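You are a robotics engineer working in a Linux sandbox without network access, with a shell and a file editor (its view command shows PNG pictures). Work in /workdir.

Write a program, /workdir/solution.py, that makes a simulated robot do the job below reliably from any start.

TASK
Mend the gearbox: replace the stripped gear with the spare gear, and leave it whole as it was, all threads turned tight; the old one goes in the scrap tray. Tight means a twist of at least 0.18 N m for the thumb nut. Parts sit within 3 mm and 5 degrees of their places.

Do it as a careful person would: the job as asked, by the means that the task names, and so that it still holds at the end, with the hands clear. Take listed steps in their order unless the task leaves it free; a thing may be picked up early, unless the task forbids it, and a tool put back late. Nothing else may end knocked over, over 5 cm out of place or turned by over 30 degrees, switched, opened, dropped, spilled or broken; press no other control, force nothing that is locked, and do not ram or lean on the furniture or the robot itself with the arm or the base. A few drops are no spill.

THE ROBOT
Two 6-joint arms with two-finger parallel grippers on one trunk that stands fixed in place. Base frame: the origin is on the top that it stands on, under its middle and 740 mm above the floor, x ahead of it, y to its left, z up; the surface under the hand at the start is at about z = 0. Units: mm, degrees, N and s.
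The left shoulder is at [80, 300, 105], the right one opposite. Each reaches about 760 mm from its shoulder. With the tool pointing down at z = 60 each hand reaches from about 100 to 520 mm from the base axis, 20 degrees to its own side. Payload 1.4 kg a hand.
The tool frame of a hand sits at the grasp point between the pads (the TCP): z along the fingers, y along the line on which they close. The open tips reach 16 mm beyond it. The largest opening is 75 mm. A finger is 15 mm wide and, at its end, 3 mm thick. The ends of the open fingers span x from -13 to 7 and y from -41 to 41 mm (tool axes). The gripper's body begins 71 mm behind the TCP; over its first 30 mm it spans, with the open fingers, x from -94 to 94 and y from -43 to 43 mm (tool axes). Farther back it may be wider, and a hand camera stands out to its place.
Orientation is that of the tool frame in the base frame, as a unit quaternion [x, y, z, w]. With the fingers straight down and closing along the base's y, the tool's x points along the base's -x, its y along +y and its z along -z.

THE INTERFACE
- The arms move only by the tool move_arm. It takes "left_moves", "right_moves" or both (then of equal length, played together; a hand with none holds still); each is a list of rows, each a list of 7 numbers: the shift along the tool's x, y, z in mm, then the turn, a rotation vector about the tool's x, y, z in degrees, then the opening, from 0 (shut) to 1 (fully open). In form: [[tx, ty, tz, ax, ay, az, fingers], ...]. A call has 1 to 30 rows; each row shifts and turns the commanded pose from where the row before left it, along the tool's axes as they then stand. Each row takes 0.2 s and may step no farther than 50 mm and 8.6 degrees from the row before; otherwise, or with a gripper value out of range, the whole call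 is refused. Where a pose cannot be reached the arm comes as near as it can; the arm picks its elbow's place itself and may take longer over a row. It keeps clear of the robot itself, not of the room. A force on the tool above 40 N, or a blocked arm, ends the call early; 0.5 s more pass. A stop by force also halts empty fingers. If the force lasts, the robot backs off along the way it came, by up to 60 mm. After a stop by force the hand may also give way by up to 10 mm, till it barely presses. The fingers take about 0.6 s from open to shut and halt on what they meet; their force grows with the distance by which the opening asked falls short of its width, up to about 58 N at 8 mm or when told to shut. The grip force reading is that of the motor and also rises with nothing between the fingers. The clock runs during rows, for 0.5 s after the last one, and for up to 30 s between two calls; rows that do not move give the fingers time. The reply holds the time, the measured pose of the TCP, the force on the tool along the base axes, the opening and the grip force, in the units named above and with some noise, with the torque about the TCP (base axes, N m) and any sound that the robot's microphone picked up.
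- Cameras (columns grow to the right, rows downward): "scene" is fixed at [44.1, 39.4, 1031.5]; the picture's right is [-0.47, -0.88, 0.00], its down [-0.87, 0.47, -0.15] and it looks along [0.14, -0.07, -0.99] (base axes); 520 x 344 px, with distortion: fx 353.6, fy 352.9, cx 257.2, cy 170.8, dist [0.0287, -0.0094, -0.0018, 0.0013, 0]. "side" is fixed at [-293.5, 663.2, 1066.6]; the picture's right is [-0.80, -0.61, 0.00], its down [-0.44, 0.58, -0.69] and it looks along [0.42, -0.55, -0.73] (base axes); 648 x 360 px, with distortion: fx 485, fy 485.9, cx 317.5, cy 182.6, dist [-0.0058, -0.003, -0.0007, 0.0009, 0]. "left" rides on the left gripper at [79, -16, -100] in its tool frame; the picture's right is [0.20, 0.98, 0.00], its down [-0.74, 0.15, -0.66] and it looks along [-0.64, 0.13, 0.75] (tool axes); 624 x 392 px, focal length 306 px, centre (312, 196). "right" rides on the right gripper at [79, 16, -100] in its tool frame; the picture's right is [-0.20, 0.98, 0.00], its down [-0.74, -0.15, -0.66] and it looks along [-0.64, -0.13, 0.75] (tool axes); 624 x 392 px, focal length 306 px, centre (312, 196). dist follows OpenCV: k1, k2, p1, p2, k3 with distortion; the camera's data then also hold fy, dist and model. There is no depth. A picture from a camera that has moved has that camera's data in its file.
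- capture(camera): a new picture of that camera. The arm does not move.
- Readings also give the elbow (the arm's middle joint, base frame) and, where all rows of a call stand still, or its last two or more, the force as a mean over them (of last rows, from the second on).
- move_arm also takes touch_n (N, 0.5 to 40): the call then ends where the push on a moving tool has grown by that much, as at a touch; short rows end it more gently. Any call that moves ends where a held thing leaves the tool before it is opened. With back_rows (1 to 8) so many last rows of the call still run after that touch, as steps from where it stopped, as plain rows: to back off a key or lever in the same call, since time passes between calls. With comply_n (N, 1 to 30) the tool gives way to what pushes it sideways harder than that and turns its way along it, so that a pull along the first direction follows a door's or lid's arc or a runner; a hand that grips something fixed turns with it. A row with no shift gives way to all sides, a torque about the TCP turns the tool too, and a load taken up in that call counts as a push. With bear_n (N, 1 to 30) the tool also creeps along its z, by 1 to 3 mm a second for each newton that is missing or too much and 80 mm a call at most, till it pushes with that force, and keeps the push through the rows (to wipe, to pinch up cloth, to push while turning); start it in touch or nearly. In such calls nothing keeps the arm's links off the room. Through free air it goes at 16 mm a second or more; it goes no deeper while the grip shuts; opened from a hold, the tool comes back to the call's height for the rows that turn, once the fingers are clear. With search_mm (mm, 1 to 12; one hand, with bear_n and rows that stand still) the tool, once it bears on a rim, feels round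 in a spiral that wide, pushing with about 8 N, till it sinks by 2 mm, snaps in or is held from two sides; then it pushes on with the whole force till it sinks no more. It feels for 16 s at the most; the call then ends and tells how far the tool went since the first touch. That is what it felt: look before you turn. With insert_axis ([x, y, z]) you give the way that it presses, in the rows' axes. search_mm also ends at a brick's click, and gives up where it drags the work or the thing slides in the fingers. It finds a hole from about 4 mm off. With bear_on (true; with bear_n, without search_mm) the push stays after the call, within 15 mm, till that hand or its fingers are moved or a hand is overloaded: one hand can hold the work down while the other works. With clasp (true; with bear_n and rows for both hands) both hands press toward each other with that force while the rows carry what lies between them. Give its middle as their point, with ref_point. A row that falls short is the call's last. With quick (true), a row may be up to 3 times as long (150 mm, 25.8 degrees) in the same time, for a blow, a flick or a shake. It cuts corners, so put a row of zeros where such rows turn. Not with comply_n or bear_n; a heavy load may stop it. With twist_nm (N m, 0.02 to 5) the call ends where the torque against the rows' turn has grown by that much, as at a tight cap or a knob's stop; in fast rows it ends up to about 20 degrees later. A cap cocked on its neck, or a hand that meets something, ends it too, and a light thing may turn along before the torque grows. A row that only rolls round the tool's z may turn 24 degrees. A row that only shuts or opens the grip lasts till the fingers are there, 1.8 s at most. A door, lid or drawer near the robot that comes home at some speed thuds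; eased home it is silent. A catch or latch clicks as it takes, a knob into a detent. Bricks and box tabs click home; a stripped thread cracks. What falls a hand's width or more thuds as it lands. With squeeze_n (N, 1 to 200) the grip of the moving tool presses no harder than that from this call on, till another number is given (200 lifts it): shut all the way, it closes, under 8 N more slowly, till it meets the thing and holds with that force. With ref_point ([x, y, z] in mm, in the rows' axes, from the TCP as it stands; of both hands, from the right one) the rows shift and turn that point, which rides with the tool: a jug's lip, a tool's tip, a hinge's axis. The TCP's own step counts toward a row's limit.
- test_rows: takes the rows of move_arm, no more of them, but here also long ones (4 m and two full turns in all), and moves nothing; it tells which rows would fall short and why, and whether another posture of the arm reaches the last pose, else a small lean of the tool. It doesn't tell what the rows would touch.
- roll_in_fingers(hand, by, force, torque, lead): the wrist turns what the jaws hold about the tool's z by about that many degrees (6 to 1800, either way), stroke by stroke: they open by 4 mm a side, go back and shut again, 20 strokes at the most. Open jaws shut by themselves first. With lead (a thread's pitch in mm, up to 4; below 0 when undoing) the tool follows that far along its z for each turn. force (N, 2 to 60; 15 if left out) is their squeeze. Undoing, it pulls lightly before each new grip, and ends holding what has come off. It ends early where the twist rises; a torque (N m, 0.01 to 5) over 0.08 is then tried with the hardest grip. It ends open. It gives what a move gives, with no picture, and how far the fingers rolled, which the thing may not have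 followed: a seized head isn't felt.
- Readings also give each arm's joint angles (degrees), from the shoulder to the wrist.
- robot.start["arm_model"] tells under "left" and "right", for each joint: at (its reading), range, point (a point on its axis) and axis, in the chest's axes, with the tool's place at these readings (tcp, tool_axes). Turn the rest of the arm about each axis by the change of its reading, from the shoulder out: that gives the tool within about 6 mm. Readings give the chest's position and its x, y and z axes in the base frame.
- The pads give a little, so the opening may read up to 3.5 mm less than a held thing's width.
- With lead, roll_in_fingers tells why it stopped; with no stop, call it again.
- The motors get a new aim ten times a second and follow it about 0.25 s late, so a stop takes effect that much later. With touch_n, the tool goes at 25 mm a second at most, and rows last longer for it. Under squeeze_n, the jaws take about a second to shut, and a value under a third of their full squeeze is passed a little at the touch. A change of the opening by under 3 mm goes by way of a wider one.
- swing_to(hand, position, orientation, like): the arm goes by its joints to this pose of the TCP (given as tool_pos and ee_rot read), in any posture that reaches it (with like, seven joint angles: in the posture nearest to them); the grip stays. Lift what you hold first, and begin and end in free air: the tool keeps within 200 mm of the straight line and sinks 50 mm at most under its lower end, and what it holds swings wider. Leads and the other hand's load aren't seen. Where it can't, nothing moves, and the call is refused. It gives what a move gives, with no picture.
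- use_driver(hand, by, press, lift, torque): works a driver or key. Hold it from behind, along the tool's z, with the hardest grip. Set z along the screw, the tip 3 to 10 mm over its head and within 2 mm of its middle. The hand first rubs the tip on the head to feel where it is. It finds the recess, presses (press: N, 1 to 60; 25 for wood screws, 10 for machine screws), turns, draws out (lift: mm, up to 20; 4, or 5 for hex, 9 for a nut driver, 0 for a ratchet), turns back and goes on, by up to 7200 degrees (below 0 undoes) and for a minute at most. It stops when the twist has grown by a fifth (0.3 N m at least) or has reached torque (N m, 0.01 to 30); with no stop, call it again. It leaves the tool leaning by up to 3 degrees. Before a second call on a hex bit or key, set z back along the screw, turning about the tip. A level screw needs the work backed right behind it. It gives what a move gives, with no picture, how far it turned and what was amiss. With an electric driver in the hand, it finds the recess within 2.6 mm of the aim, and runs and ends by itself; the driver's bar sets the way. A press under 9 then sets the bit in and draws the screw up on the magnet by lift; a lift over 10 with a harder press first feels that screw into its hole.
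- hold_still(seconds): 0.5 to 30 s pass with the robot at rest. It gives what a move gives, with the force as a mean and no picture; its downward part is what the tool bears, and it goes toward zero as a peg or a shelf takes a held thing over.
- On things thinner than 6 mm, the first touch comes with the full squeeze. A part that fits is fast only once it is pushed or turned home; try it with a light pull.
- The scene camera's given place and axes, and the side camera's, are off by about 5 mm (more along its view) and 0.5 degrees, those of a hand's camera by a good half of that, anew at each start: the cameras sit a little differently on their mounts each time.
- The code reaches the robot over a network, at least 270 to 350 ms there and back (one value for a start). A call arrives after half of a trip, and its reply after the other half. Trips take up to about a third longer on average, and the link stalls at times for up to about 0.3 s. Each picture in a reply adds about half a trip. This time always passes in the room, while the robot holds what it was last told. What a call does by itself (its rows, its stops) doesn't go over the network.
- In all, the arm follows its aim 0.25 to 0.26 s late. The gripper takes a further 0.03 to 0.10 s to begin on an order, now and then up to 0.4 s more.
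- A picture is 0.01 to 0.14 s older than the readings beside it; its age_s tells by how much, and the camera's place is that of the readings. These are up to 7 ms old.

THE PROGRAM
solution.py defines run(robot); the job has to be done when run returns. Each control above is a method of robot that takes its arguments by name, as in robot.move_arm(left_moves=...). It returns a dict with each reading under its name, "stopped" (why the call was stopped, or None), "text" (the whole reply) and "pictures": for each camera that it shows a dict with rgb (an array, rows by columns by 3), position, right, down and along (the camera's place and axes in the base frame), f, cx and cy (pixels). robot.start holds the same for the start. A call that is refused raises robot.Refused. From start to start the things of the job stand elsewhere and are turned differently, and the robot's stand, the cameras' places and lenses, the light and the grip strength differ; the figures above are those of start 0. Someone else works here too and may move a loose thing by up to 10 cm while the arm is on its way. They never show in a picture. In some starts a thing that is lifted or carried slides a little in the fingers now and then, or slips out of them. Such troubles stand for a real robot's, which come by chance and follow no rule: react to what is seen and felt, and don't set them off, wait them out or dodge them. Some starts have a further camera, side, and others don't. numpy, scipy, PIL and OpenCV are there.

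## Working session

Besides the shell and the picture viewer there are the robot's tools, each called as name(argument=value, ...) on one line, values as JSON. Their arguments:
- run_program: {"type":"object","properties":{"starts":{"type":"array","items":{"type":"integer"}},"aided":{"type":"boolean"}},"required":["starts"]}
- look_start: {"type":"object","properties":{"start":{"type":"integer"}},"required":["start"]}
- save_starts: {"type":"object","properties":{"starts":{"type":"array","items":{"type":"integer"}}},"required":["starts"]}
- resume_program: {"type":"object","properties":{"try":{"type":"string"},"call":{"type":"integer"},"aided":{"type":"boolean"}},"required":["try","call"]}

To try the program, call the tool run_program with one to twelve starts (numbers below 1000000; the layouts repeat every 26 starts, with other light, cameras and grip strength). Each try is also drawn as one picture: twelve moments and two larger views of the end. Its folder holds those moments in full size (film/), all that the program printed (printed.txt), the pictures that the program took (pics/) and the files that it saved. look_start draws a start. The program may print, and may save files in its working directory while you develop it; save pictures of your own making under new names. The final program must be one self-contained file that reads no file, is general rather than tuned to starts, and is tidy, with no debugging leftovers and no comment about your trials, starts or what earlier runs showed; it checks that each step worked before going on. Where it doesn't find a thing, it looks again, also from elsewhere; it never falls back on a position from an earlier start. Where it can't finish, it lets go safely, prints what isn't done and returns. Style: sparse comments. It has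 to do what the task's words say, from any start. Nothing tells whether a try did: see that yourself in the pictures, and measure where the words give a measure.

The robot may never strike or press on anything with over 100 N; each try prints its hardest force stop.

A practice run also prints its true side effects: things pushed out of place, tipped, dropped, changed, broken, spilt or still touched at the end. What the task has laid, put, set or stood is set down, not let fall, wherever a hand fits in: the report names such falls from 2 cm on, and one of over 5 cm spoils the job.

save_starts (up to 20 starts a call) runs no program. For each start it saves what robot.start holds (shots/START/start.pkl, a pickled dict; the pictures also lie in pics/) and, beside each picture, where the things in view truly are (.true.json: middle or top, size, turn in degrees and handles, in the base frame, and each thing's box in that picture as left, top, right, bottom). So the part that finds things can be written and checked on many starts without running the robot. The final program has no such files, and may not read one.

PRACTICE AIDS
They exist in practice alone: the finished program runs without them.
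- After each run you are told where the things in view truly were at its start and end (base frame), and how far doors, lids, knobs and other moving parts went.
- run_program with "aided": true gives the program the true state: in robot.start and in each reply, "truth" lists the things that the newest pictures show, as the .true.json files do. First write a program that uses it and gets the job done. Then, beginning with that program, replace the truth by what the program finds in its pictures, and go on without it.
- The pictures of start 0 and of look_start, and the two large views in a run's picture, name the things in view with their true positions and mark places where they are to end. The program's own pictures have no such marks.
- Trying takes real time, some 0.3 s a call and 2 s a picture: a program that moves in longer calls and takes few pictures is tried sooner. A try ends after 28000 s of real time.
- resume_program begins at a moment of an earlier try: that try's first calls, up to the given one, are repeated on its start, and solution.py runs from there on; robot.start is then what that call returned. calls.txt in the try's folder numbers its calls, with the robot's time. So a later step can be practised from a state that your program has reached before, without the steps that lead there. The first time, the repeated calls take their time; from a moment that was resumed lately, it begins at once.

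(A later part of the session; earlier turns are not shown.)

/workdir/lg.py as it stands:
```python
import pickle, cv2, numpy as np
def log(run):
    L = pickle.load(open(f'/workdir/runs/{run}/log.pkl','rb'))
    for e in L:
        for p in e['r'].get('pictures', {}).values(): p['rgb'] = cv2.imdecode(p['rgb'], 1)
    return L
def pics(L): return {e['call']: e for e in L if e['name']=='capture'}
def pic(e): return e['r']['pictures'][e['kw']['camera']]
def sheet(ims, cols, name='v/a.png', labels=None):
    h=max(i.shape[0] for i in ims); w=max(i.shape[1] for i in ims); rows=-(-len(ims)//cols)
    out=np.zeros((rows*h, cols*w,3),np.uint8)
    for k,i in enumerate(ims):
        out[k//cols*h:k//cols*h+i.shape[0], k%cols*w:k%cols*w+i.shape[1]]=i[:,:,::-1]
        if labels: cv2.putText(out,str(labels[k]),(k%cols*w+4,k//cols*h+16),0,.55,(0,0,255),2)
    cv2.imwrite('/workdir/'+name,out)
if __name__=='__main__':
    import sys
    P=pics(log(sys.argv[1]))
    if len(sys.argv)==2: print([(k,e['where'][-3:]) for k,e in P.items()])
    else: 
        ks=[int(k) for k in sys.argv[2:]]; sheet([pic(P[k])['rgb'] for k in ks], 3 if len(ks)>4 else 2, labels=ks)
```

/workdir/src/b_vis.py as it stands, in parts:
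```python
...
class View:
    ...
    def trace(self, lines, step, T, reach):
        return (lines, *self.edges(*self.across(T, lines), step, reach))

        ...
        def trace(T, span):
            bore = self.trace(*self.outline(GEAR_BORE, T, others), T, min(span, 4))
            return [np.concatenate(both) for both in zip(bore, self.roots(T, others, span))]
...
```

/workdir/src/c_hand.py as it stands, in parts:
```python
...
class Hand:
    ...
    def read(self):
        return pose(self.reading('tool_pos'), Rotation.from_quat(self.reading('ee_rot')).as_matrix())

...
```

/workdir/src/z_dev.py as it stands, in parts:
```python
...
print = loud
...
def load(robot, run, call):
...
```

```bash
cd /workdir && awk -F'[][ ]' '$2>=190 && $2<=270' runs/015_start19/trace.txt | grep -v "sight\|settle" | cut -c1-170; grep survey runs/015_start19/trace.txt; python3 - <<'E'
import lg
L=lg.log('015_start19'); P=lg.pics(L)
print([(k,e['kw']['camera']) for k,e in P.items() if 185<k<240])
E
```

```text
[194 386s] lower 7.0 [1.1, 3.0, 3.0] [179.74 -81.3   39.08] 0
[197 388s] == install spare gear
[197 388s] == find spare gear
[197 388s] roomiest [ 417. -253.] -80
[199 395s] measure spare gear True 1.00 42 [ 0.03 -0.46  0.73 -0.01  0.   -0.  ] [ 417.3  -252.65    0.73] tilt 0.0 ([414.0, -256.0, 14.0], -7.0, 0)
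[199 395s] roomiest [ 417.3  -252.65] -80
[201 398s] measure spare gear False 0.00 0 [0. 0. 0. 0. 0. 0.] [ 417.3  -252.65    0.73] tilt 0.0 ([430.0, -165.0, 14.0], -8.0, 0)
[201 398s] the spare gear is no longer where it was seen; trying again
[201 398s] == recover spare gear
[205 405s] measure spare gear False 0.03 1 [-0.03  0.06  0.9  -0.05 -0.04 -0.  ] [ 333.36 -223.92   52.  ] tilt 0.0 ([430.0, -165.0, 14.0], -8.0, 0)
[207 408s] measure spare gear False 0.10 3 [ 0.01 -0.02  0.1   0.03  0.04 -0.  ] [ 333.36 -223.92   52.  ] tilt 0.0 ([430.0, -165.0, 14.0], -8.0, 0)
[207 408s] == install spare gear
[207 408s] == find spare gear
[207 408s] roomiest [ 417.3  -252.65] -80
[209 413s] measure spare gear False 0.00 0 [0. 0. 0. 0. 0. 0.] [ 417.3  -252.65    0.73] tilt 0.0 ([430.0, -165.0, 14.0], -8.0, 0)
[215 428s] measure spare gear False 0.00 0 [0. 0. 0. 0. 0. 0.] [ 417.3  -252.65    0.73] tilt 0.0 ([430.0, -165.0, 14.0], -8.0, 0)
[220 435s] measure spare gear False 0.00 0 [0. 0. 0. 0. 0. 0.] [ 417.3  -252.65    0.73] tilt 0.0 ([430.0, -165.0, 14.0], -8.0, 0)
[220 435s] roomiest [ 145.1  -447.22] -60
[222 442s] measure spare gear False 0.00 0 [0. 0. 0. 0. 0. 0.] [ 417.3  -252.65    0.73] tilt 0.0 ([430.0, -165.0, 14.0], -8.0, 0)
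[222 442s] roomiest [ 207.32 -385.  ] 0
[224 446s] measure spare gear False 0.00 0 [-0.09 -0.32  0.11  0.    0.   -0.  ] [ 417.3  -252.65    0.73] tilt 0.0 ([430.0, -165.0, 14.0], -8.0, 0)
[224 446s] roomiest [ 319.91 -450.  ] 0
[226 450s] measure spare gear False 0.00 0 [0. 0. 0. 0. 0. 0.] [ 417.3  -252.65    0.73] tilt 0.0 ([430.0, -165.0, 14.0], -8.0, 0)
[226 450s] roomiest [ 230.1 -300. ] 100
[228 455s] measure spare gear False 0.11 4 [ 2.6   2.27 -0.66 -0.    0.    0.  ] [ 417.3  -252.65    0.73] tilt 0.0 ([430.0, -165.0, 14.0], -8.0, 0)
[228 455s] roomiest [ 207.32 -215.  ] 60
[230 458s] measure spare gear False 0.00 0 [0. 0. 0. 0. 0. 0.] [ 417.3  -252.65    0.73] tilt 0.0 ([430.0, -165.0, 14.0], -8.0, 0)
[230 458s] roomiest [ 145.1  -152.78] 40
[232 461s] measure spare gear False 0.00 0 [0. 0. 0. 0. 0. 0.] [ 417.3  -252.65    0.73] tilt 0.0 ([430.0, -165.0, 14.0], -8.0, 0)
[232 461s] roomiest [210.1  -40.19] 0
[234 465s] measure spare gear False 0.00 0 [0. 0. 0. 0. 0. 0.] [ 417.3  -252.65    0.73] tilt 0.0 ([430.0, -165.0, 14.0], -8.0, 0)
[234 465s] the spare gear was not found; trying again
[234 465s] == recover spare gear
[238 472s] measure spare gear False 0.10 3 [ 0.02  0.09  1.2  -0.08  0.01  0.  ] [ 333.36 -223.92   52.  ] tilt 0.0 ([430.0, -165.0, 14.0], -8.0, 0)
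[240 475s] measure spare gear False 0.07 2 [ 0.05 -0.01 -0.16  0.02  0.07 -0.  ] [ 333.36 -223.92   52.  ] tilt 0.0 ([430.0, -165.0, 14.0], -8.0, 0)
[240 475s] == install spare gear
[240 475s] == find spare gear
[240 475s] roomiest [ 417.3  -252.65] -80
[242 480s] measure spare gear False 0.00 0 [0. 0. 0. 0. 0. 0.] [ 417.3  -252.65    0.73] tilt 0.0 ([430.0, -165.0, 14.0], -8.0, 0)
[248 495s] measure spare gear False 0.00 0 [0. 0. 0. 0. 0. 0.] [ 417.3  -252.65    0.73] tilt 0.0 ([430.0, -165.0, 14.0], -8.0, 0)
[253 502s] measure spare gear False 0.00 0 [0. 0. 0. 0. 0. 0.] [ 417.3  -252.65    0.73] tilt 0.0 ([430.0, -165.0, 14.0], -8.0, 0)
[253 502s] roomiest [ 145.1  -447.22] -60
[255 509s] measure spare gear False 0.00 0 [0. 0. 0. 0. 0. 0.] [ 417.3  -252.65    0.73] tilt 0.0 ([430.0, -165.0, 14.0], -8.0, 0)
[255 509s] roomiest [ 207.32 -385.  ] 0
[257 514s] measure spare gear False 0.04 1 [ 0.13 -0.39  0.08  0.    0.    0.  ] [ 417.3  -252.65    0.73] tilt 0.0 ([430.0, -165.0, 14.0], -8.0, 0)
[257 514s] roomiest [ 319.91 -450.  ] 0
[259 518s] measure spare gear False 0.00 0 [0. 0. 0. 0. 0. 0.] [ 417.3  -252.65    0.73] tilt 0.0 ([430.0, -165.0, 14.0], -8.0, 0)
[259 518s] roomiest [ 230.1 -300. ] 100
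[261 523s] measure spare gear False 0.06 2 [ 1.98  2.17 -0.59 -0.    0.   -0.  ] [ 417.3  -252.65    0.73] tilt 0.0 ([430.0, -165.0, 14.0], -8.0, 0)
[261 523s] roomiest [ 207.32 -215.  ] 60
[263 526s] measure spare gear False 0.00 0 [0. 0. 0. 0. 0. 0.] [ 417.3  -252.65    0.73] tilt 0.0 ([430.0, -165.0, 14.0], -8.0, 0)
[263 526s] roomiest [ 145.1  -152.78] 40
[265 529s] measure spare gear False 0.00 0 [0. 0. 0. 0. 0. 0.] [ 417.3  -252.65    0.73] tilt 0.0 ([430.0, -165.0, 14.0], -8.0, 0)
[265 529s] roomiest [210.1  -40.19] 0
[267 532s] measure spare gear False 0.00 0 [0. 0. 0. 0. 0. 0.] [ 417.3  -252.65    0.73] tilt 0.0 ([430.0, -165.0, 14.0], -8.0, 0)
[267 532s] the spare gear was not found; trying again
[267 532s] == recover spare gear
[16 38s] survey [ 333.49 -234.67] -89.3 [ 417. -253.] [180.12 -84.01] [ 0.27 -0.5   1.36  1.41 -2.66  3.58 16.   -7.65  2.66 -0.48 -0.01 -0.64 -0.07  0.02  0.04]
[(187, 'right'), (189, 'right'), (197, 'right'), (199, 'right'), (201, 'right'), (205, 'right'), (207, 'right'), (209, 'right'), (212, 'scene'), (213, 'side'), (215, 'right'), (217, 'scene'), (218, 'side'), (220, 'right'), (222, 'right'), (224, 'right'), (226, 'right'), (228, 'right'), (230, 'right'), (232, 'right'), (234, 'right'), (238, 'right')]
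```

```bash
cd /workdir && awk -F'[][ ]' '$2>=170 && $2<=260' runs/015_start4/trace.txt | grep -v "sight\|settle" | cut -c1-330; echo; awk -F'[][ ]' '$2>=255 && $2<=300' runs/015_start8/trace.txt | grep -v "sight\|settle" | cut -c1-170
```

```text
[175 361s] lower 7.1 [-0.7, 4.4, 0.6] [ 109.   -532.98   26.74] 0
[178 363s] measure bearing plate True 0.76 183 [ 2.48 -0.   -1.96  0.04 -0.19  0.58] [ 105.59 -532.27    5.17] tilt 0.5 ([92.0, -528.0, 7.0], -171.0, 0)
[178 363s] == scrap stripped gear
[188 380s] close_on stripped gear 17.0 43.6 [ 1.64 -0.52 32.75]
[190 386s] measure stripped gear True 0.90 28 [-0.14 -0.56  0.79 -0.03  0.06  0.  ] [ 237.08 -130.19  103.27] tilt 0.1 ([230.0, -127.0, 117.0], -90.0, 0)
[190 386s] == find scrap tray
[191 390s]   !! ['right hand out of reach, approached as far as the arm can: row 16 (row 16: the arm would meet the other arm; short by 20.0 mm and 5.0 degrees)']
[192 390s] measure scrap tray True 0.77 83 [ 6.99 -2.17  7.41  0.   -0.04 -0.08] [108.16 127.29   7.41] tilt 0.0 ([103.0, 126.0, 14.0], -63.0, 0)
[194 392s] measure scrap tray True 0.90 92 [-0.22  2.7   2.26 -0.05 -0.07 -0.09] [105.87 125.83   9.68] tilt 0.1 ([103.0, 126.0, 14.0], -63.0, 0)
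[195 394s]   !! ['right hand out of reach, approached as far as the arm can: row 1 (row 1: the arm would meet the other arm; short by 16.0 mm and 2.0 degrees)']
[196 394s] measure scrap tray True 0.93 94 [ 0.4   0.15  0.24 -0.04 -0.09  0.01] [105.56 126.12   9.92] tilt 0.2 ([103.0, 126.0, 14.0], -63.0, 0)
[197 398s]   !! ['right hand out of reach, approached as far as the arm can: row 13 (row 13: joint 4 at its end (1 is at the shoulder); short by 4.0 mm and 0.0 degrees)']
[198 399s]   !! ['right hand out of reach, approached as far as the arm can: row 1 (row 1: the arm would meet the other arm; short by 24.0 mm and 4.0 degrees)']
[198 399s] lower 97.2 [0.6, 4.0, 1.1] [125.27 114.3  129.2 ] 4
[200 401s]   !! ['right hand out of reach, approached as far as the arm can: row 1 (row 1: the arm would meet the other arm; short by 25.0 mm and 3.0 degrees)']
[201 401s] == install spare gear
[201 401s] == find spare gear
[201 401s] roomiest [ 321. -365.] 0
[202 403s]   !! ['right hand out of reach, approached as far as the arm can: row 2 (row 2: the arm would meet the other arm; short by 16.0 mm and 3.0 degrees)']
[203 403s] measure spare gear False 0.00 0 [0. 0. 0. 0. 0. 0.] [ 321. -365.    0.] tilt 0.0 ([311.0, -361.0, 14.0], -127.0, 0)
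[204 405s]   !! ['right hand out of reach, approached as far as the arm can: row 1 (row 1: the arm would meet the other arm; short by 26.0 mm and 5.0 degrees)']
[206 408s]   !! ['right hand out of reach, approached as far as the arm can: row 3 (row 3: joint 4 at its end (1 is at the shoulder); short by 20.0 mm and 0.0 degrees)']
[209 411s] roomiest [ 315. -365.] 0
[210 415s]   !! ['right hand out of reach, approached as far as the arm can: row 7 (row 7: joint 4 at its end (1 is at the shoulder); short by 18.0 mm and 3.0 degrees)']
[212 417s] measure spare gear False 0.00 0 [0. 0. 0. 0. 0. 0.] [ 321. -365.    0.] tilt 0.0 ([311.0, -361.0, 14.0], -127.0, 0)
[213 419s]   !! ['right hand out of reach, approached as far as the arm can: row 3 (row 3: joint 4 at its end (1 is at the shoulder); short by 11.0 mm and 2.0 degrees)']
[215 419s] roomiest [ 321. -365.] 0
[216 422s]   !! ['right hand out of reach, approached as far as the arm can: row 1 (row 1: joint 4 at its end (1 is at the shoulder); short by 26.0 mm and 2.0 degrees)']
[217 422s] measure spare gear False 0.00 0 [0. 0. 0. 0. 0. 0.] [ 321. -365.    0.] tilt 0.0 ([311.0, -361.0, 14.0], -127.0, 0)
[217 422s] roomiest [ 145.1  -447.42] 80
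[218 423s]   !! ['right hand out of reach, approached as far as the arm can: row 1 (row 1: joint 4 at its end (1 is at the shoulder); short by 18.0 mm and 3.0 degrees)']
[219 427s]   !! ["right hand out of reach, approached as far as the arm can: row 15 (row 15: the arm would meet the robot's body; short by 6.0 mm and 0.0 degrees)"]
[220 427s] measure spare gear True 0.84 32 [ 0.13 -2.89 -0.04 -0.   -0.01  0.  ] [ 320.87 -362.11   -0.04] tilt 0.0 ([311.0, -361.0, 14.0], -127.0, 0)
[220 427s] roomiest [ 320.87 -362.11] 0
[221 431s]   !! ["right hand out of reach, approached as far as the arm can: row 11 (row 11: the arm would meet the robot's body; short by 3.0 mm and 0.0 degrees)"]
[223 433s] measure spare gear False 0.00 0 [0. 0. 0. 0. 0. 0.] [ 320.87 -362.11   -0.04] tilt 0.0 ([311.0, -361.0, 14.0], -127.0, 0)
[223 433s] the spare gear is no longer where it was seen; trying again
[223 433s] == recover spare gear
[225 439s]   !! ["right hand out of reach, approached as far as the arm can: row 17 (row 17: the arm would meet the robot's body; short by 7.0 mm and 1.0 degrees)"]
[226 440s]   !! ["right hand out of reach, approached as far as the arm can: row 1 (row 1: the arm would meet the robot's body; short by 10.0 mm and 1.0 degrees)"]
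[227 442s]   !! ["right hand out of reach, approached as far as the arm can: row 1 (row 1: the arm would meet the robot's body; short by 29.0 mm and 4.0 degrees)"]
[228 442s] measure spare gear False 0.00 0 [0. 0. 0. 0. 0. 0.] [ 237.74 -129.91   52.  ] tilt 0.0 ([311.0, -361.0, 14.0], -127.0, 0)
[229 444s]   !! ["right hand out of reach, approached as far as the arm can: row 1 (row 1: the arm would meet the robot's body; short by 24.0 mm and 6.0 degrees)"]
[230 444s] measure spare gear False 0.00 0 [0. 0. 0. 0. 0. 0.] [ 237.74 -129.91   52.  ] tilt 0.0 ([311.0, -361.0, 14.0], -127.0, 0)
[230 444s] == install spare gear
[230 444s] == find spare gear
[230 444s] roomiest [ 320.87 -362.11] 0
[231 445s]   !! ["right hand out of reach, approached as far as the arm can: row 1 (row 1: the arm would meet the robot's body; short by 25.0 mm and 3.0 degrees)"]
[233 446s] measure spare gear False 0.00 0 [0. 0. 0. 0. 0. 0.] [ 320.87 -362.11   -0.04] tilt 0.0 ([311.0, -361.0, 14.0], -127.0, 0)
[234 448s]   !! ["right hand out of reach, approached as far as the arm can: row 1 (row 1: the arm would meet the robot's body; short by 9.0 mm and 1.0 degrees)"]
[235 449s]   !! ["right hand out of reach, approached as far as the arm can: row 1 (row 1: the arm would meet the robot's body; short by 26.0 mm and 4.0 degrees)"]
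[239 456s]   !! ["right hand out of reach, approached as far as the arm can: row 6 (row 6: the arm would meet the robot's body; short by 17.0 mm and 4.0 degrees)"]
[241 456s] roomiest [213.12  22.34] -40
[242 458s]   !! ["right hand out of reach, approached as far as the arm can: row 1 (row 1: the arm would meet the robot's body; short by 25.0 mm and 1.0 degrees)"]
[243 458s] measure spare gear False 0.00 0 [0. 0. 0. 0. 0. 0.] [ 320.87 -362.11   -0.04] tilt 0.0 ([311.0, -361.0, 14.0], -127.0, 0)
[243 458s] roomiest [ 145.1  -447.42] 80
[244 460s]   !! ["right hand out of reach, approached as far as the arm can: row 1 (row 1: the arm would meet the robot's body; short by 29.0 mm and 2.0 degrees)"]
[245 461s]   !! ["right hand out of reach, approached as far as the arm can: row 1 (row 1: the arm would meet the robot's body; short by 16.0 mm and 1.0 degrees)"]
[246 461s] measure spare gear False 0.00 0 [0. 0. 0. 0. 0. 0.] [ 320.87 -362.11   -0.04] tilt 0.0 ([311.0, -361.0, 14.0], -127.0, 0)
[246 461s] roomiest [ 210.1  -560.01] 0
[247 464s]   !! ['right hand out of reach, approached as far as the arm can: row 10 (row 10: joint 4 at its end (1 is at the shoulder); short by 14.0 mm and 0.0 degrees)']
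[249 469s] measure spare gear True 0.97 38 [ 0.63  1.11 -0.03  0.01  0.    0.  ] [ 318.89 -361.37   -0.03] tilt 0.0 ([311.0, -361.0, 14.0], -127.0, 0)
[249 469s] roomiest [ 318.89 -361.37] 0
[250 473s]   !! ['right hand out of reach, approached as far as the arm can: row 12 (row 12: joint 4 at its end (1 is at the shoulder); short by 22.0 mm and 2.0 degrees)']
[251 473s] measure spare gear False 0.00 0 [0. 0. 0. 0. 0. 0.] [ 318.89 -361.37   -0.03] tilt 0.0 ([311.0, -361.0, 14.0], -127.0, 0)
[251 473s] the spare gear is no longer where it was seen; trying again
[251 473s] == recover spare gear
[253 476s]   !! ['right hand out of reach, approached as far as the arm can: row 1 (row 1: joint 4 at its end (1 is at the shoulder); short by 8.0 mm and 0.0 degrees)']
[254 477s]   !! ['right hand out of reach, approached as far as the arm can: row 2 (row 2: joint 4 at its end (1 is at the shoulder); short by 13.0 mm and 1.0 degrees)']
[256 481s] measure spare gear False 0.17 5 [ 0.01  0.01  0.1  -0.03 -0.02  0.  ] [ 237.74 -129.91   52.  ] tilt 0.0 ([311.0, -361.0, 14.0], -127.0, 0)
[258 484s] measure spare gear False 0.13 4 [-0.06  0.04  0.91 -0.04 -0.06  0.  ] [ 237.74 -129.91   52.  ] tilt 0.0 ([311.0, -361.0, 14.0], -127.0, 0)
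[258 484s] == install spare gear
[258 484s] == find spare gear
[258 484s] roomiest [ 318.89 -361.37] 0
[260 489s] measure spare gear True 1.00 42 [-5.06 -0.95 -0.63  0.02  0.01  0.  ] [ 319.85 -366.43   -0.66] tilt 0.0 ([311.0, -361.0, 14.0], -127.0, 0)
[260 489s] roomiest [ 319.85 -366.43] 0

[258 467s] measure bearing plate True 0.97 220 [-0.38 -0.07 -0.08 -0.04 -0.07 -0.01] [ 396.14 -349.76   -0.61] tilt 0.5 ([395.0, -360.0, 7.0], -99.0, 0)
[261 470s] measure bearing plate True 0.95 214 [-1.24  0.69 -0.28 -0.01 -0.11  0.05] [ 397.02 -348.65   -0.89] tilt 0.6 ([395.0, -360.0, 7.0], -99.0, 0)
[264 475s] close_on bearing plate 17.1 42.5 [ 1.04  0.63 20.24]
[266 476s] measure bearing plate True 0.94 195 [ 1.13  0.06  0.15 -0.12  0.02 -0.4 ] [ 396.35 -349.32   18.67] tilt 0.9 ([395.0, -362.0, 26.0], -99.0, 0)
[267 480s]   !! ['stopped in row 10 (right hand): the held thing left the tool; the commanded pose is now the measured one']
[267 480s] the bearing plate slipped out of the fingers; trying again
[267 480s] == recover bearing plate
[271 485s] measure bearing plate False 0.23 39 [ 0.01 -0.21 -4.43 -0.05 -0.02  0.  ] [334.47 -73.16  81.7 ] tilt 0.0 ([406.0, -334.0, 7.0], -105.0, 0)
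[273 488s] measure bearing plate False 0.26 44 [ 0.06 -0.18 -4.39 -0.06 -0.    0.02] [334.47 -73.16  81.7 ] tilt 0.0 ([406.0, -334.0, 7.0], -105.0, 0)
[273 488s] == install bearing plate
[273 488s] == find bearing plate
[273 488s] roomiest [ 402.67 -245.24] 0
[275 492s] measure bearing plate True 0.94 233 [-0.26  0.25 -0.18 -0.01 -0.12 -0.17] [ 408.07 -323.96   -0.18] tilt 0.1 ([406.0, -334.0, 7.0], -105.0, 0)
[277 496s] measure bearing plate True 0.96 229 [-0.2   0.11 -0.58  0.01 -0.21  0.07] [ 408.22 -323.79   -0.76] tilt 0.3 ([406.0, -334.0, 7.0], -105.0, 0)
[280 499s] measure bearing plate False 0.00 0 [0. 0. 0. 0. 0. 0.] [ 408.22 -323.79   -0.76] tilt 0.3 ([378.0, -277.0, 7.0], -108.0, 0)
[280 499s] the bearing plate is no longer where it was seen; trying again
[280 499s] == recover bearing plate
[284 506s] measure bearing plate False 0.20 35 [-0.06 -0.18 -4.23  0.04 -0.07  0.01] [334.47 -73.16  81.7 ] tilt 0.0 ([378.0, -277.0, 7.0], -108.0, 0)
[286 509s] measure bearing plate False 0.26 44 [ 0.02 -0.18 -4.    0.01 -0.05  0.03] [334.47 -73.16  81.7 ] tilt 0.0 ([378.0, -277.0, 7.0], -108.0, 0)
[286 509s] == install bearing plate
[286 509s] == find bearing plate
[286 509s] roomiest [ 408.22 -323.79] 0
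[288 513s] measure bearing plate True 0.89 160 [-0.4  -0.55 -1.23  0.   -0.11 -0.26] [ 380.36 -267.03   -1.23] tilt 0.1 ([378.0, -277.0, 7.0], -108.0, 0)
[290 516s] measure bearing plate True 0.96 231 [-1.54  0.95  0.51  0.   -0.13 -0.21] [ 381.74 -265.86   -0.72] tilt 0.2 ([378.0, -277.0, 7.0], -108.0, 0)
[293 519s] measure bearing plate True 0.96 218 [-1.6  -0.14 -0.15  0.01 -0.2   0.22] [ 382.12 -264.3    -0.89] tilt 0.4 ([378.0, -277.0, 7.0], -108.0, 0)
[298 524s] measure bearing plate True 0.96 218 [-0.13  0.54  0.1  -0.03 -0.03 -0.11] [ 382.67 -264.34   -0.79] tilt 0.5 ([378.0, -277.0, 7.0], -108.0, 0)
```

```bash
cd /workdir && python3 lg.py 015_start19 201 212 213 215 217 220 && cp v/a.png v/b.png; python3 - <<'E'
import lg
L=lg.log('015_start4')
for e in L:
    if e['call'] in (191,195,198): print(e['r']['text'][:1500]); print({k:v for k,v in e['r'].items() if k not in ('text','truth')}.keys(), e['r']['stopped'])
E
```

```text
clock: 390.3
left_tool_pos: [103.3, 422.2, 145.0]
left_ee_rot: [-0.573, 0.82, 0.001, 0.002]
left_wrist_force: [0.4, 0.6, 1.0]
left_wrist_torque: [0.01, 0.02, 0.02]
left_width: 74.9
left_grasp_force: 0.1
left_joint angles: [-70.3, -21.5, 0.0, 117.3, 84.0, 90.0, -0.4]
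left_elbow: [33.3, 227.6, 350.5]
right_tool_pos: [106.1, 109.2, 146.0]
right_ee_rot: [-0.619, 0.782, 0.045, 0.055]
right_wrist_force: [-1.5, -12.7, -6.7]
right_wrist_torque: [0.07, -0.01, -0.1]
right_width: 17.0
right_grasp_force: 44.0
right_joint angles: [83.2, 37.6, 0.0, 48.8, 85.7, 90.8, 6.4]
right_elbow: [82.3, -117.7, 313.1]
right hand out of reach, approached as far as the arm can: row 16 (row 16: the arm would meet the other arm; short by 20.0 mm and 5.0 degrees)
right joints allow a turn about the tool's z of: [110.0, 0.0]
chest position: [0.1, -0.2, 105.1]
chest axes: [[1.0, 0.0, 0.0], [0.0, 1.0, 0.0], [0.0, 0.0, 1.0]]
dict_keys(['stopped', 'clock', 'left_tool_pos', 'left_ee_rot', 'left_wrist_force', 'left_wrist_torque', 'left_width', 'left_grasp_force', 'left_joint angles', 'left_elbow', 'right_tool_pos', 'right_ee_rot', 'right_wrist_force', 'right_wrist_torque', 'right_width', 'right_grasp_force', 'right_joint angles', 'right_elbow', 'right hand out of reach, approached as far as the arm can', "right joints allow a turn about the tool's z of", 'chest position', 'chest axes']) None
clock: 394.0
left_tool_pos: [103.3, 422.2, 145.0]
left_ee_rot: [-0.574, 0.819, 0.001, 0.002]
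left_wrist_force: [0.2, 0.6, -0.1]
left_wrist_torque: [0.0, -0.03, 0.01]
left_width: 74.9
left_grasp_force: 0.0
left_joint angles: [-70.3, -21.5, 0.0, 117.3, 84.0, 90.0, -0.4]
left_elbow: [33.3, 227.6, 350.5]
right_tool_pos: [108.0, 133.3, 107.9]
right_ee_rot: [-0.625, 0.779, 0.033, 0.04]
right_wrist_force: [1.9, 12.0, 4.5]
right_wrist_torque: [-0.14, 0.02, 0.04]
right_width: 17.0
right_grasp_force: 44.0
right_joint angles: [83.3, 46.1, 0.0, 43.1, 84.8, 90.6, 5.9]
right_elbow: [86.1, -91.4, 287.2]
right hand out of reach, approached as far as the arm can: row 1 (row 1: the arm would meet the other arm; short by 16.0 mm and 2.0 degrees)
right joints allow a turn about the tool's z of: [110.0, 0.0]
chest position: [0.1, -0.2, 105.1]
chest axes: [[1.0, 0.0, 0.0], [0.0, 1.0, 0.0], [0.0, 0.0, 1.0]]
dict_keys(['stopped', 'clock', 'left_tool_pos', 'left_ee_rot', 'left_wrist_force', 'left_wrist_torque', 'left_width', 'left_grasp_force', 'left_joint angles', 'left_elbow', 'right_tool_pos', 'right_ee_rot', 'right_wrist_force', 'right_wrist_torque', 'right_width', 'right_grasp_force', 'right_joint angles', 'right_elbow', 'right hand out of reach, approached as far as the arm can', "right joints allow a turn about the tool's z of", 'chest position', 'chest axes']) None
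clock: 399.0
left_tool_pos: [103.3, 422.2, 145.0]
left_ee_rot: [-0.574, 0.819, 0.001, 0.002]
left_wrist_force: [0.1, 0.9, -0.1]
left_wrist_torque: [-0.04, 0.02, 0.01]
left_width: 74.9
left_grasp_force: 0.0
left_joint angles: [-70.3, -21.5, 0.0, 117.3, 84.0, 90.0, -0.4]
left_elbow: [33.3, 227.6, 350.5]
right_tool_pos: [108.4, 131.2, 132.4]
right_ee_rot: [-0.623, 0.779, 0.046, 0.055]
right_wrist_force: [0.6, 4.0, 1.1]
right_wrist_torque: [0.04, 0.01, 0.02]
right_width: 17.0
right_grasp_force: 44.2
right_joint angles: [83.2, 44.5, 0.0, 40.1, 87.3, 90.7, 5.9]
right_elbow: [85.4, -94.2, 293.0]
right hand out of reach, approached as far as the arm can: row 1 (row 1: the arm would meet the other arm; short by 24.0 mm and 4.0 degrees)
right joints allow a turn about the tool's z of: [110.0, 0.0]
chest position: [0.1, -0.2, 105.1]
chest axes: [[1.0, 0.0, 0.0], [0.0, 1.0, 0.0], [0.0, 0.0, 1.0]]
dict_keys(['stopped', 'clock', 'left_tool_pos', 'left_ee_rot', 'left_wrist_force', 'left_wrist_torque', 'left_width', 'left_grasp_force', 'left_joint angles', 'left_elbow', 'right_tool_pos', 'right_ee_rot', 'right_wrist_force', 'right_wrist_torque', 'right_width', 'right_grasp_force', 'right_joint angles', 'right_elbow', 'right hand out of reach, approached as far as the arm can', "right joints allow a turn about the tool's z of", 'chest position', 'chest axes']) None
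```

View /workdir/v/b.png

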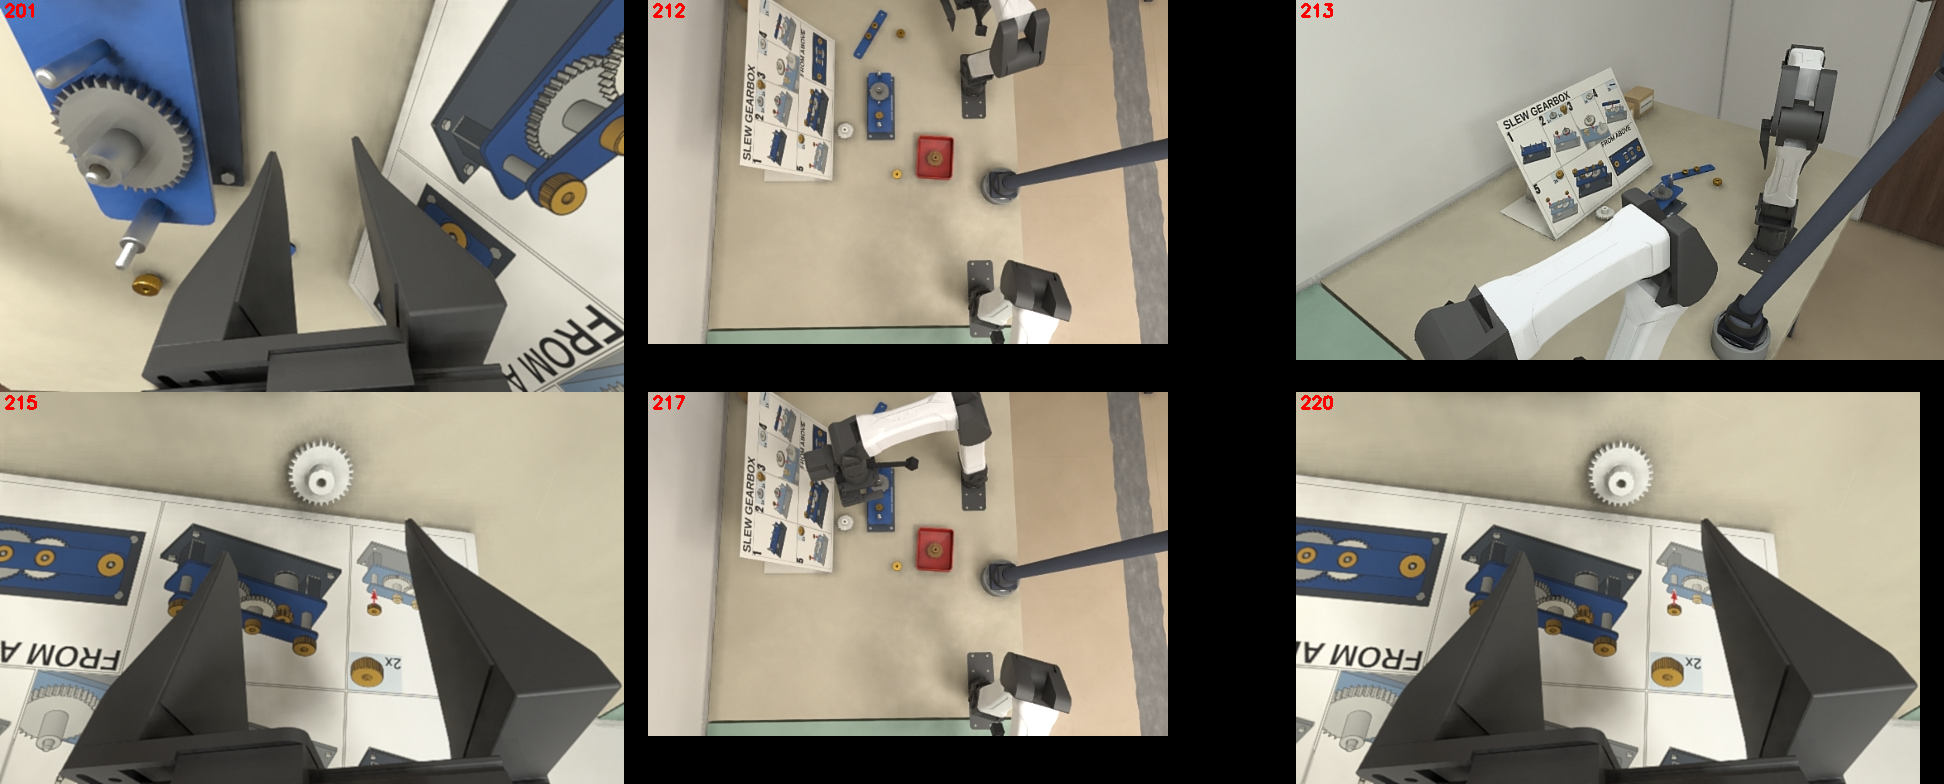

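View /workdir/runs/015_start4/film.png

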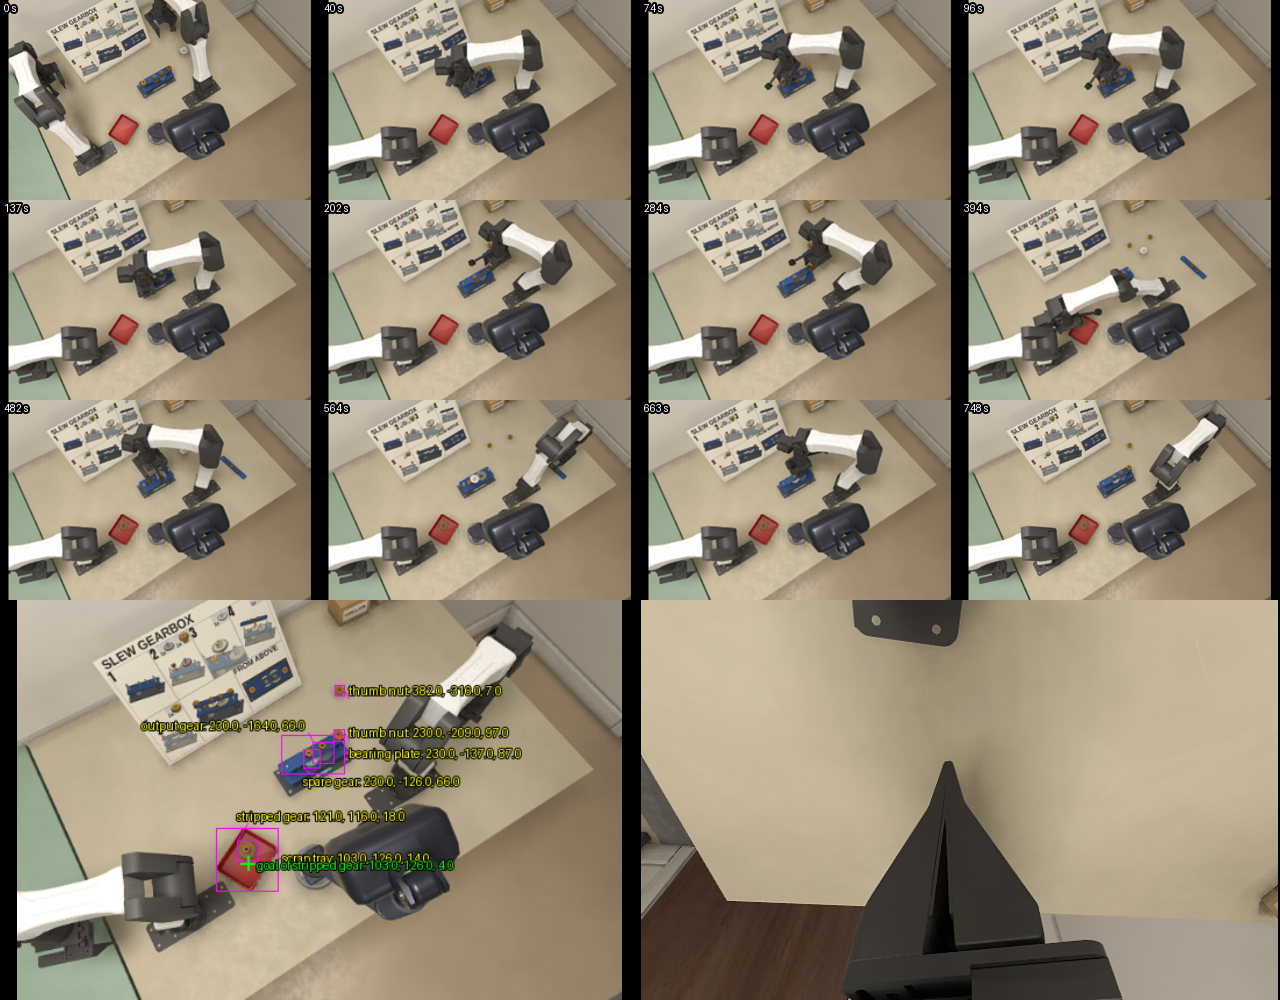

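```bash
cd /workdir && awk -F'[][ ]' '$2>=392' runs/015_start7/trace.txt | grep -v "sight\|settle" | cut -c1-170; python3 - <<'E'
import lg
L=lg.log('015_start7')
for e in L:
    if e['call']>=402:
        print(e['call'], e['name'], e['where'][-4:], e['r'].get('right_tool_pos'), e['r'].get('right_width'), [(t['centre'],t['tilt']) for t in e['r'].get('truth',[]) if t['name']=='thumb nut'], [l for l in e['r']['text'].split('\n') if 'sound' in l or 'heard' in l])
E
awk -F'[][ ]' '$2>=205 && $2<=240' runs/015_start23/trace.txt | grep -v "sight\|settle" | cut -c1-170
```

```text
[394 672s] thread_on 90.9 [1.7, 0.8, -0.7]
[394 672s] == screw thumb nut
[395 674s]   !! ['stopped in row 6 (right hand): the held thing left the tool; the commanded pose is now the measured one']
[395 674s] the thumb nut slipped out of the fingers; trying again
[395 674s] == recover thumb nut
[399 680s] measure thumb nut True 0.96 67 [ 0.38  0.01  4.9  -0.01  0.1  -0.  ] [ 283.3  -155.03   90.4 ] tilt 0.1 ([280.0, -159.0, 97.0], -121.0, 0)
[399 680s] == install thumb nut
[403 688s] close_on thumb nut 23.5 40.2 [ 2.99  0.3  15.91]
[404 690s]   !! ['stopped in row 7 (right hand): the held thing left the tool; the commanded pose is now the measured one']
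[404 690s] the thumb nut slipped out of the fingers; trying again
[404 690s] == recover thumb nut
[408 694s] measure thumb nut True 0.91 63 [ 0.11 -0.2   0.03  0.24 -0.09 -0.  ] [ 283.09 -154.77   90.53] tilt 0.3 ([280.0, -159.0, 97.0], -129.0, 0)
[408 694s] == install thumb nut
[413 704s] close_on thumb nut 24.1 40.6 [ 1.54  0.1  16.95]
[414 708s] stroke [-4.4  -0.59  4.88] [0.8, 0.3, -1.9] -0.01 24.1
[421 719s] no grip on the thumb nut; giving up
[421 719s] Stopped: the thumb nut could not be handled. Not done: tighten a thumb nut, tighten a thumb nut.
[423 729s] end
402 move_arm ['settle', 'correct', 'through', 'play'] [282.7, -167.6, 109.5] 41.3 [([280.0, -159.0, 97.0], 0)] []
403 move_arm ['unscrew', 'close_on', 'grip', 'play'] [282.1, -168.3, 108.1] 23.5 [([280.0, -159.0, 97.0], 0)] []
404 move_arm ['stroke', 'move', 'through', 'play'] [304.1, -163.1, 108.7] 0.0 [([280.0, -159.0, 97.0], 0)] []
405 move_arm ['attempt', 'recover', 'grip', 'play'] [300.9, -164.7, 109.3] 40.0 [([280.0, -159.0, 97.0], 0)] []
406 move_arm ['recover', 'move', 'through', 'play'] [295.5, -164.6, 131.4] 40.0 [([280.0, -159.0, 97.0], 0)] []
407 move_arm ['travel', 'move', 'through', 'play'] [278.8, -152.6, 137.1] 75.2 [([280.0, -159.0, 97.0], 0)] []
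408 capture ['recover', 'on_pin', 'sight', 'look'] None None [([280.0, -159.0, 97.0], 0)] []
409 move_arm ['travel', 'move', 'through', 'play'] [274.6, -166.2, 124.0] 41.2 [([280.0, -159.0, 97.0], 0)] []
410 capture ['pick', 'unscrew', 'sight', 'look'] None None [([280.0, -159.0, 97.0], 0)] []
411 move_arm ['settle', 'correct', 'through', 'play'] [280.5, -166.1, 111.5] 41.2 [([280.0, -159.0, 97.0], 0)] []
412 move_arm ['settle', 'correct', 'through', 'play'] [282.5, -167.3, 110.6] 41.2 [([280.0, -159.0, 97.0], 0)] []
413 move_arm ['unscrew', 'close_on', 'grip', 'play'] [281.7, -167.2, 108.9] 24.1 [([280.0, -159.0, 97.0], 0)] []
414 move_arm ['stroke', 'move', 'through', 'play'] [281.7, -164.9, 116.2] 24.1 [([277.0, -161.0, 101.0], 7)] []
415 move_arm ['regrip', 'move', 'through', 'play'] [281.4, -164.3, 115.5] 24.1 [([277.0, -161.0, 100.0], 7)] []
416 move_arm ['unscrew', 'regrip', 'grip', 'play'] [281.8, -164.9, 115.4] 41.1 [([-27.0, -66.0, 15.0], 117)] []
417 move_arm ['stroke', 'move', 'through', 'play'] [278.4, -165.9, 109.8] 41.1 [([9.0, 337.0, 12.0], 87)] []
418 move_arm ['settle', 'correct', 'through', 'play'] [279.8, -167.8, 110.2] 41.1 [([9.0, 337.0, 12.0], 87)] []
419 move_arm ['settle', 'correct', 'through', 'play'] [280.6, -167.5, 110.4] 41.1 [([9.0, 337.0, 12.0], 87)] []
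420 move_arm ['regrip', 'close_on', 'grip', 'play'] [280.7, -167.7, 110.0] 0.0 [([9.0, 337.0, 12.0], 87)] []
421 move_arm ['regrip', 'close_on', 'grip', 'play'] [280.9, -167.5, 110.5] 40.3 [([9.0, 337.0, 12.0], 87)] []
422 move_arm ['travel', 'move', 'through', 'play'] [169.9, -239.2, 148.9] 40.3 [([9.0, 337.0, 12.0], 87)] []
423 move_arm ['travel', 'move', 'through', 'play'] [97.1, -423.3, 149.9] 40.3 [([9.0, 337.0, 12.0], 87)] []
[205 405s] lower 14.3 [-0.7, -1.2, -0.6] [283.91 194.51  44.1 ] 26
[208 408s] == install spare gear
[208 408s] == find spare gear
[208 408s] roomiest [ 230. -392.] 0
[210 415s] measure spare gear True 1.00 42 [ 3.04  3.13  0.6  -0.   -0.01 -0.  ] [ 226.96 -395.13    0.6 ] tilt 0.0 ([229.0, -389.0, 14.0], -134.0, 0)
[210 415s] roomiest [ 226.96 -395.13] 0
[212 418s] measure spare gear True 0.98 41 [-0.94 -0.57 -0.01  0.01 -0.03  0.  ] [ 227.9  -394.56    0.58] tilt 0.0 ([229.0, -389.0, 14.0], -134.0, 0)
[214 420s] measure spare gear False 0.00 0 [0. 0. 0. 0. 0. 0.] [ 227.9  -394.56    0.58] tilt 0.0 ([172.0, -320.0, 14.0], -135.0, 0)
[214 420s] the spare gear is no longer where it was seen; trying again
[214 420s] == recover spare gear
[218 428s] measure spare gear False 0.10 3 [-0.01  0.02  0.51 -0.01 -0.02 -0.  ] [278.71 -79.16  52.  ] tilt 0.0 ([172.0, -320.0, 14.0], -135.0, 0)
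[220 431s] measure spare gear False 0.13 4 [-0.06  0.05  1.09 -0.06 -0.08  0.  ] [278.71 -79.16  52.  ] tilt 0.0 ([172.0, -320.0, 14.0], -135.0, 0)
[220 431s] == install spare gear
[220 431s] == find spare gear
[220 431s] roomiest [ 227.9  -394.56] 0
[222 436s] measure spare gear False 0.00 0 [0. 0. 0. 0. 0. 0.] [ 227.9  -394.56    0.58] tilt 0.0 ([172.0, -320.0, 14.0], -135.0, 0)
[226 442s] roomiest [ 173. -322.] -60
[228 447s] measure spare gear True 1.00 42 [ 0.43 -1.16  1.44  0.   -0.01 -0.  ] [ 169.57 -324.84    1.44] tilt 0.0 ([172.0, -320.0, 14.0], -135.0, 0)
[228 447s] roomiest [ 169.57 -324.84] -60
[230 450s] measure spare gear True 1.00 42 [-0.6  -0.3   0.5  -0.01 -0.01 -0.  ] [ 170.17 -324.54    1.93] tilt 0.0 ([172.0, -320.0, 14.0], -135.0, 0)
[232 452s] measure spare gear True 1.00 38 [ 0.54 -0.07 -0.14 -0.01 -0.02  0.  ] [ 169.64 -324.47    1.79] tilt 0.0 ([172.0, -320.0, 14.0], -135.0, 0)
[237 457s] measure spare gear True 1.00 29 [-0.31 -0.11 -0.02 -0.03 -0.01  0.  ] [ 169.95 -324.36    1.78] tilt 0.1 ([172.0, -320.0, 14.0], -135.0, 0)
```

```bash
cd /workdir && cat > t7.py <<'E'
import pickle, glob, numpy as np
for d in sorted(glob.glob('runs/015_*')):
    L = pickle.load(open(d+'/log.pkl','rb'))
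    tr = open(d+'/trace.txt').read().split('\n')
    out=[]
    for i,l in enumerate(tr):
        if '] == park' in l and 'stroke' in tr[i-1]:
            c=int(tr[i-1][1:].split()[0]); e=L[c-1]
            side='right' if 'right_moves' in e['kw'] else 'left'
            nuts=[t for t in e['r']['truth'] if t['name']=='thumb nut']
            n=max(nuts,key=lambda t:t['centre'][2])
            nuts2=[t for t in L[c]['r']['truth'] if t['name']=='thumb nut']; n2=max(nuts2,key=lambda t:t['centre'][2])
            print(d[5:], tr[i-1].split('stroke')[1].split(']')[0], n['centre'], n['tilt'], n2['centre'], n2['tilt'])
E
python3 t7.py; grep -h "stroke" runs/015_start7/trace.txt | head -24 | cut -c1-100
```

```text
015_start0  [-1.49 -2.29  7.85 [278.0, -66.0, 104.0] 1 [279.0, -65.0, 110.0] 0
015_start0  [-2.94 -1.96  8.23 [278.0, -211.0, 104.0] 0 [279.0, -210.0, 110.0] 0
015_start1  [-1.13 -2.47  7.35 [278.0, -97.0, 103.0] 1 [278.0, -96.0, 112.0] 0
015_start1  [-0.99 -1.78  8.21 [381.0, -197.0, 99.0] 2 [381.0, -197.0, 106.0] 2
015_start12  [-1.16 -0.43  8.43 [329.0, -15.0, 105.0] 0 [330.0, -14.0, 113.0] 1
015_start12  [-1.63  0.26  8.49 [329.0, -159.0, 105.0] 0 [329.0, -159.0, 110.0] 0
015_start19  [-2.   -1.72  8.62 [328.0, -166.0, 105.0] 0 [329.0, -165.0, 110.0] 0
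015_start19  [-2.91 -0.39  8.74 [328.0, -309.0, 105.0] 0 [328.0, -309.0, 111.0] 0
015_start20  [-0.86 -1.2   8.21 [330.0, -15.0, 104.0] 0 [330.0, -14.0, 110.0] 0
015_start20  [-1.35 -0.89  8.57 [330.0, -159.0, 105.0] 0 [330.0, -158.0, 110.0] 0
015_start22  [-1.6  -0.88  8.14 [399.0, 217.0, 106.0] 0 [400.0, 216.0, 113.0] 1
015_start22  [-1.55  0.77  8.22 [297.0, 114.0, 106.0] 0 [297.0, 114.0, 112.0] 0
015_start23  [-0.89 -1.03  7.33 [279.0, -16.0, 103.0] 0 [279.0, -16.0, 109.0] 0
015_start23  [-2.13 -1.19  8.6  [278.0, -161.0, 104.0] 0 [278.0, -160.0, 111.0] 0
015_start25  [-0.99 -1.66  8.41 [278.0, -96.0, 105.0] 0 [279.0, -95.0, 110.0] 0
015_start25  [-3.07  0.38  8.   [379.0, -198.0, 104.0] 0 [380.0, -198.0, 110.0] 0
015_start3  [-1.88 -2.06  8.53 [399.0, 216.0, 105.0] 1 [400.0, 217.0, 112.0] 0
015_start3  [-1.96  1.42  8.7  [296.0, 114.0, 106.0] 0 [297.0, 114.0, 111.0] 0
015_start4  [ 0.36 -1.76  8.05 [229.0, -66.0, 103.0] 1 [229.0, -65.0, 110.0] 1
015_start4  [-1.91 -2.5   8.7  [228.0, -210.0, 104.0] 1 [229.0, -209.0, 110.0] 0
015_start7  [-0.53 -0.67  7.5  [279.0, -16.0, 103.0] 0 [279.0, -15.0, 111.0] 0
015_start7  [-2.09 -1.54  6.89 [278.0, -161.0, 103.0] 1 [279.0, -160.0, 109.0] 1
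015_start8  [ 1.07 -2.2   9.08 [327.0, -16.0, 105.0] 1 [327.0, -16.0, 111.0] 1
015_start8  [-2.56  0.12  8.5  [328.0, -161.0, 104.0] 1 [329.0, -161.0, 111.0] 1
[23 58s] stroke [-0.14 -0.38  2.36] [-1.8, -3.8, -3.0] -0.04 24.1
[28 69s] stroke [-0.25 -0.    2.13] [1.5, 1.5, -0.4] -0.09 24.1
[33 80s] stroke [ 0.42 -0.41  1.67] [-0.5, -2.6, -1.4] -0.04 24.0
[38 91s] stroke [-0.16 -0.22  2.11] [-0.7, -4.4, -3.2] 0.0 24.3
[43 102s] stroke [-0.   -0.14  1.95] [-0.5, -3.5, -3.8] -0.06 24.4
[48 114s] stroke [ 0.33 -0.65  2.14] [-0.5, -3.3, -2.9] -0.01 23.5
[53 125s] stroke [ 0.79 -1.42  2.11] [3.2, 6.1, 0.4] -0.1 24.3
[58 136s] stroke [ 0.68 -0.63  2.06] [-0.3, -2.4, -3.0] -0.04 24.1
[64 149s] stroke [ 0.71 -0.42  2.  ] [-0.8, -2.4, -0.5] -0.02 23.8
[69 160s] stroke [-0.53 -0.67  7.5 ] [1.7, 0.6, -1.8] 0.01 24.1
[88 195s] stroke [-0.51 -0.26  2.02] [2.9, 0.0, -4.0] -0.05 23.8
[94 207s] stroke [-0.97 -0.09  2.13] [4.3, 3.0, -0.6] -0.1 24.3
[100 219s] stroke [-1.3  -0.07  1.65] [-1.5, -3.0, -5.4] 0.0 24.1
[105 230s] stroke [-0.94 -0.49  1.9 ] [-0.4, -0.8, -2.4] -0.02 23.5
[111 243s] stroke [-0.76 -0.55  1.9 ] [0.0, -0.9, -5.8] -0.06 24.1
[116 254s] stroke [-1.36 -0.14  2.03] [5.9, 2.7, -1.5] 0.0 24.2
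[121 266s] stroke [-0.11 -0.64  2.33] [-0.3, -2.9, -4.9] 0.02 23.6
[126 277s] stroke [-0.46 -0.87  2.  ] [0.3, 0.0, -4.5] -0.04 24.1
[131 288s] stroke [-0.86 -0.62  2.2 ] [-1.6, -2.1, -3.3] -0.05 24.5
[136 300s] stroke [-2.09 -1.54  6.89] [-0.1, -0.1, -0.9] -0.03 23.9
[354 609s] stroke [ 0.89 -1.41  9.42] [2.1, 2.3, 0.5] -0.08 24.3
[380 652s] stroke [-3.55 -1.83  5.94] [-0.4, -0.4, -1.8] 0.01 23.5
[414 708s] stroke [-4.4  -0.59  4.88] [0.8, 0.3, -1.9] -0.01 24.1
```

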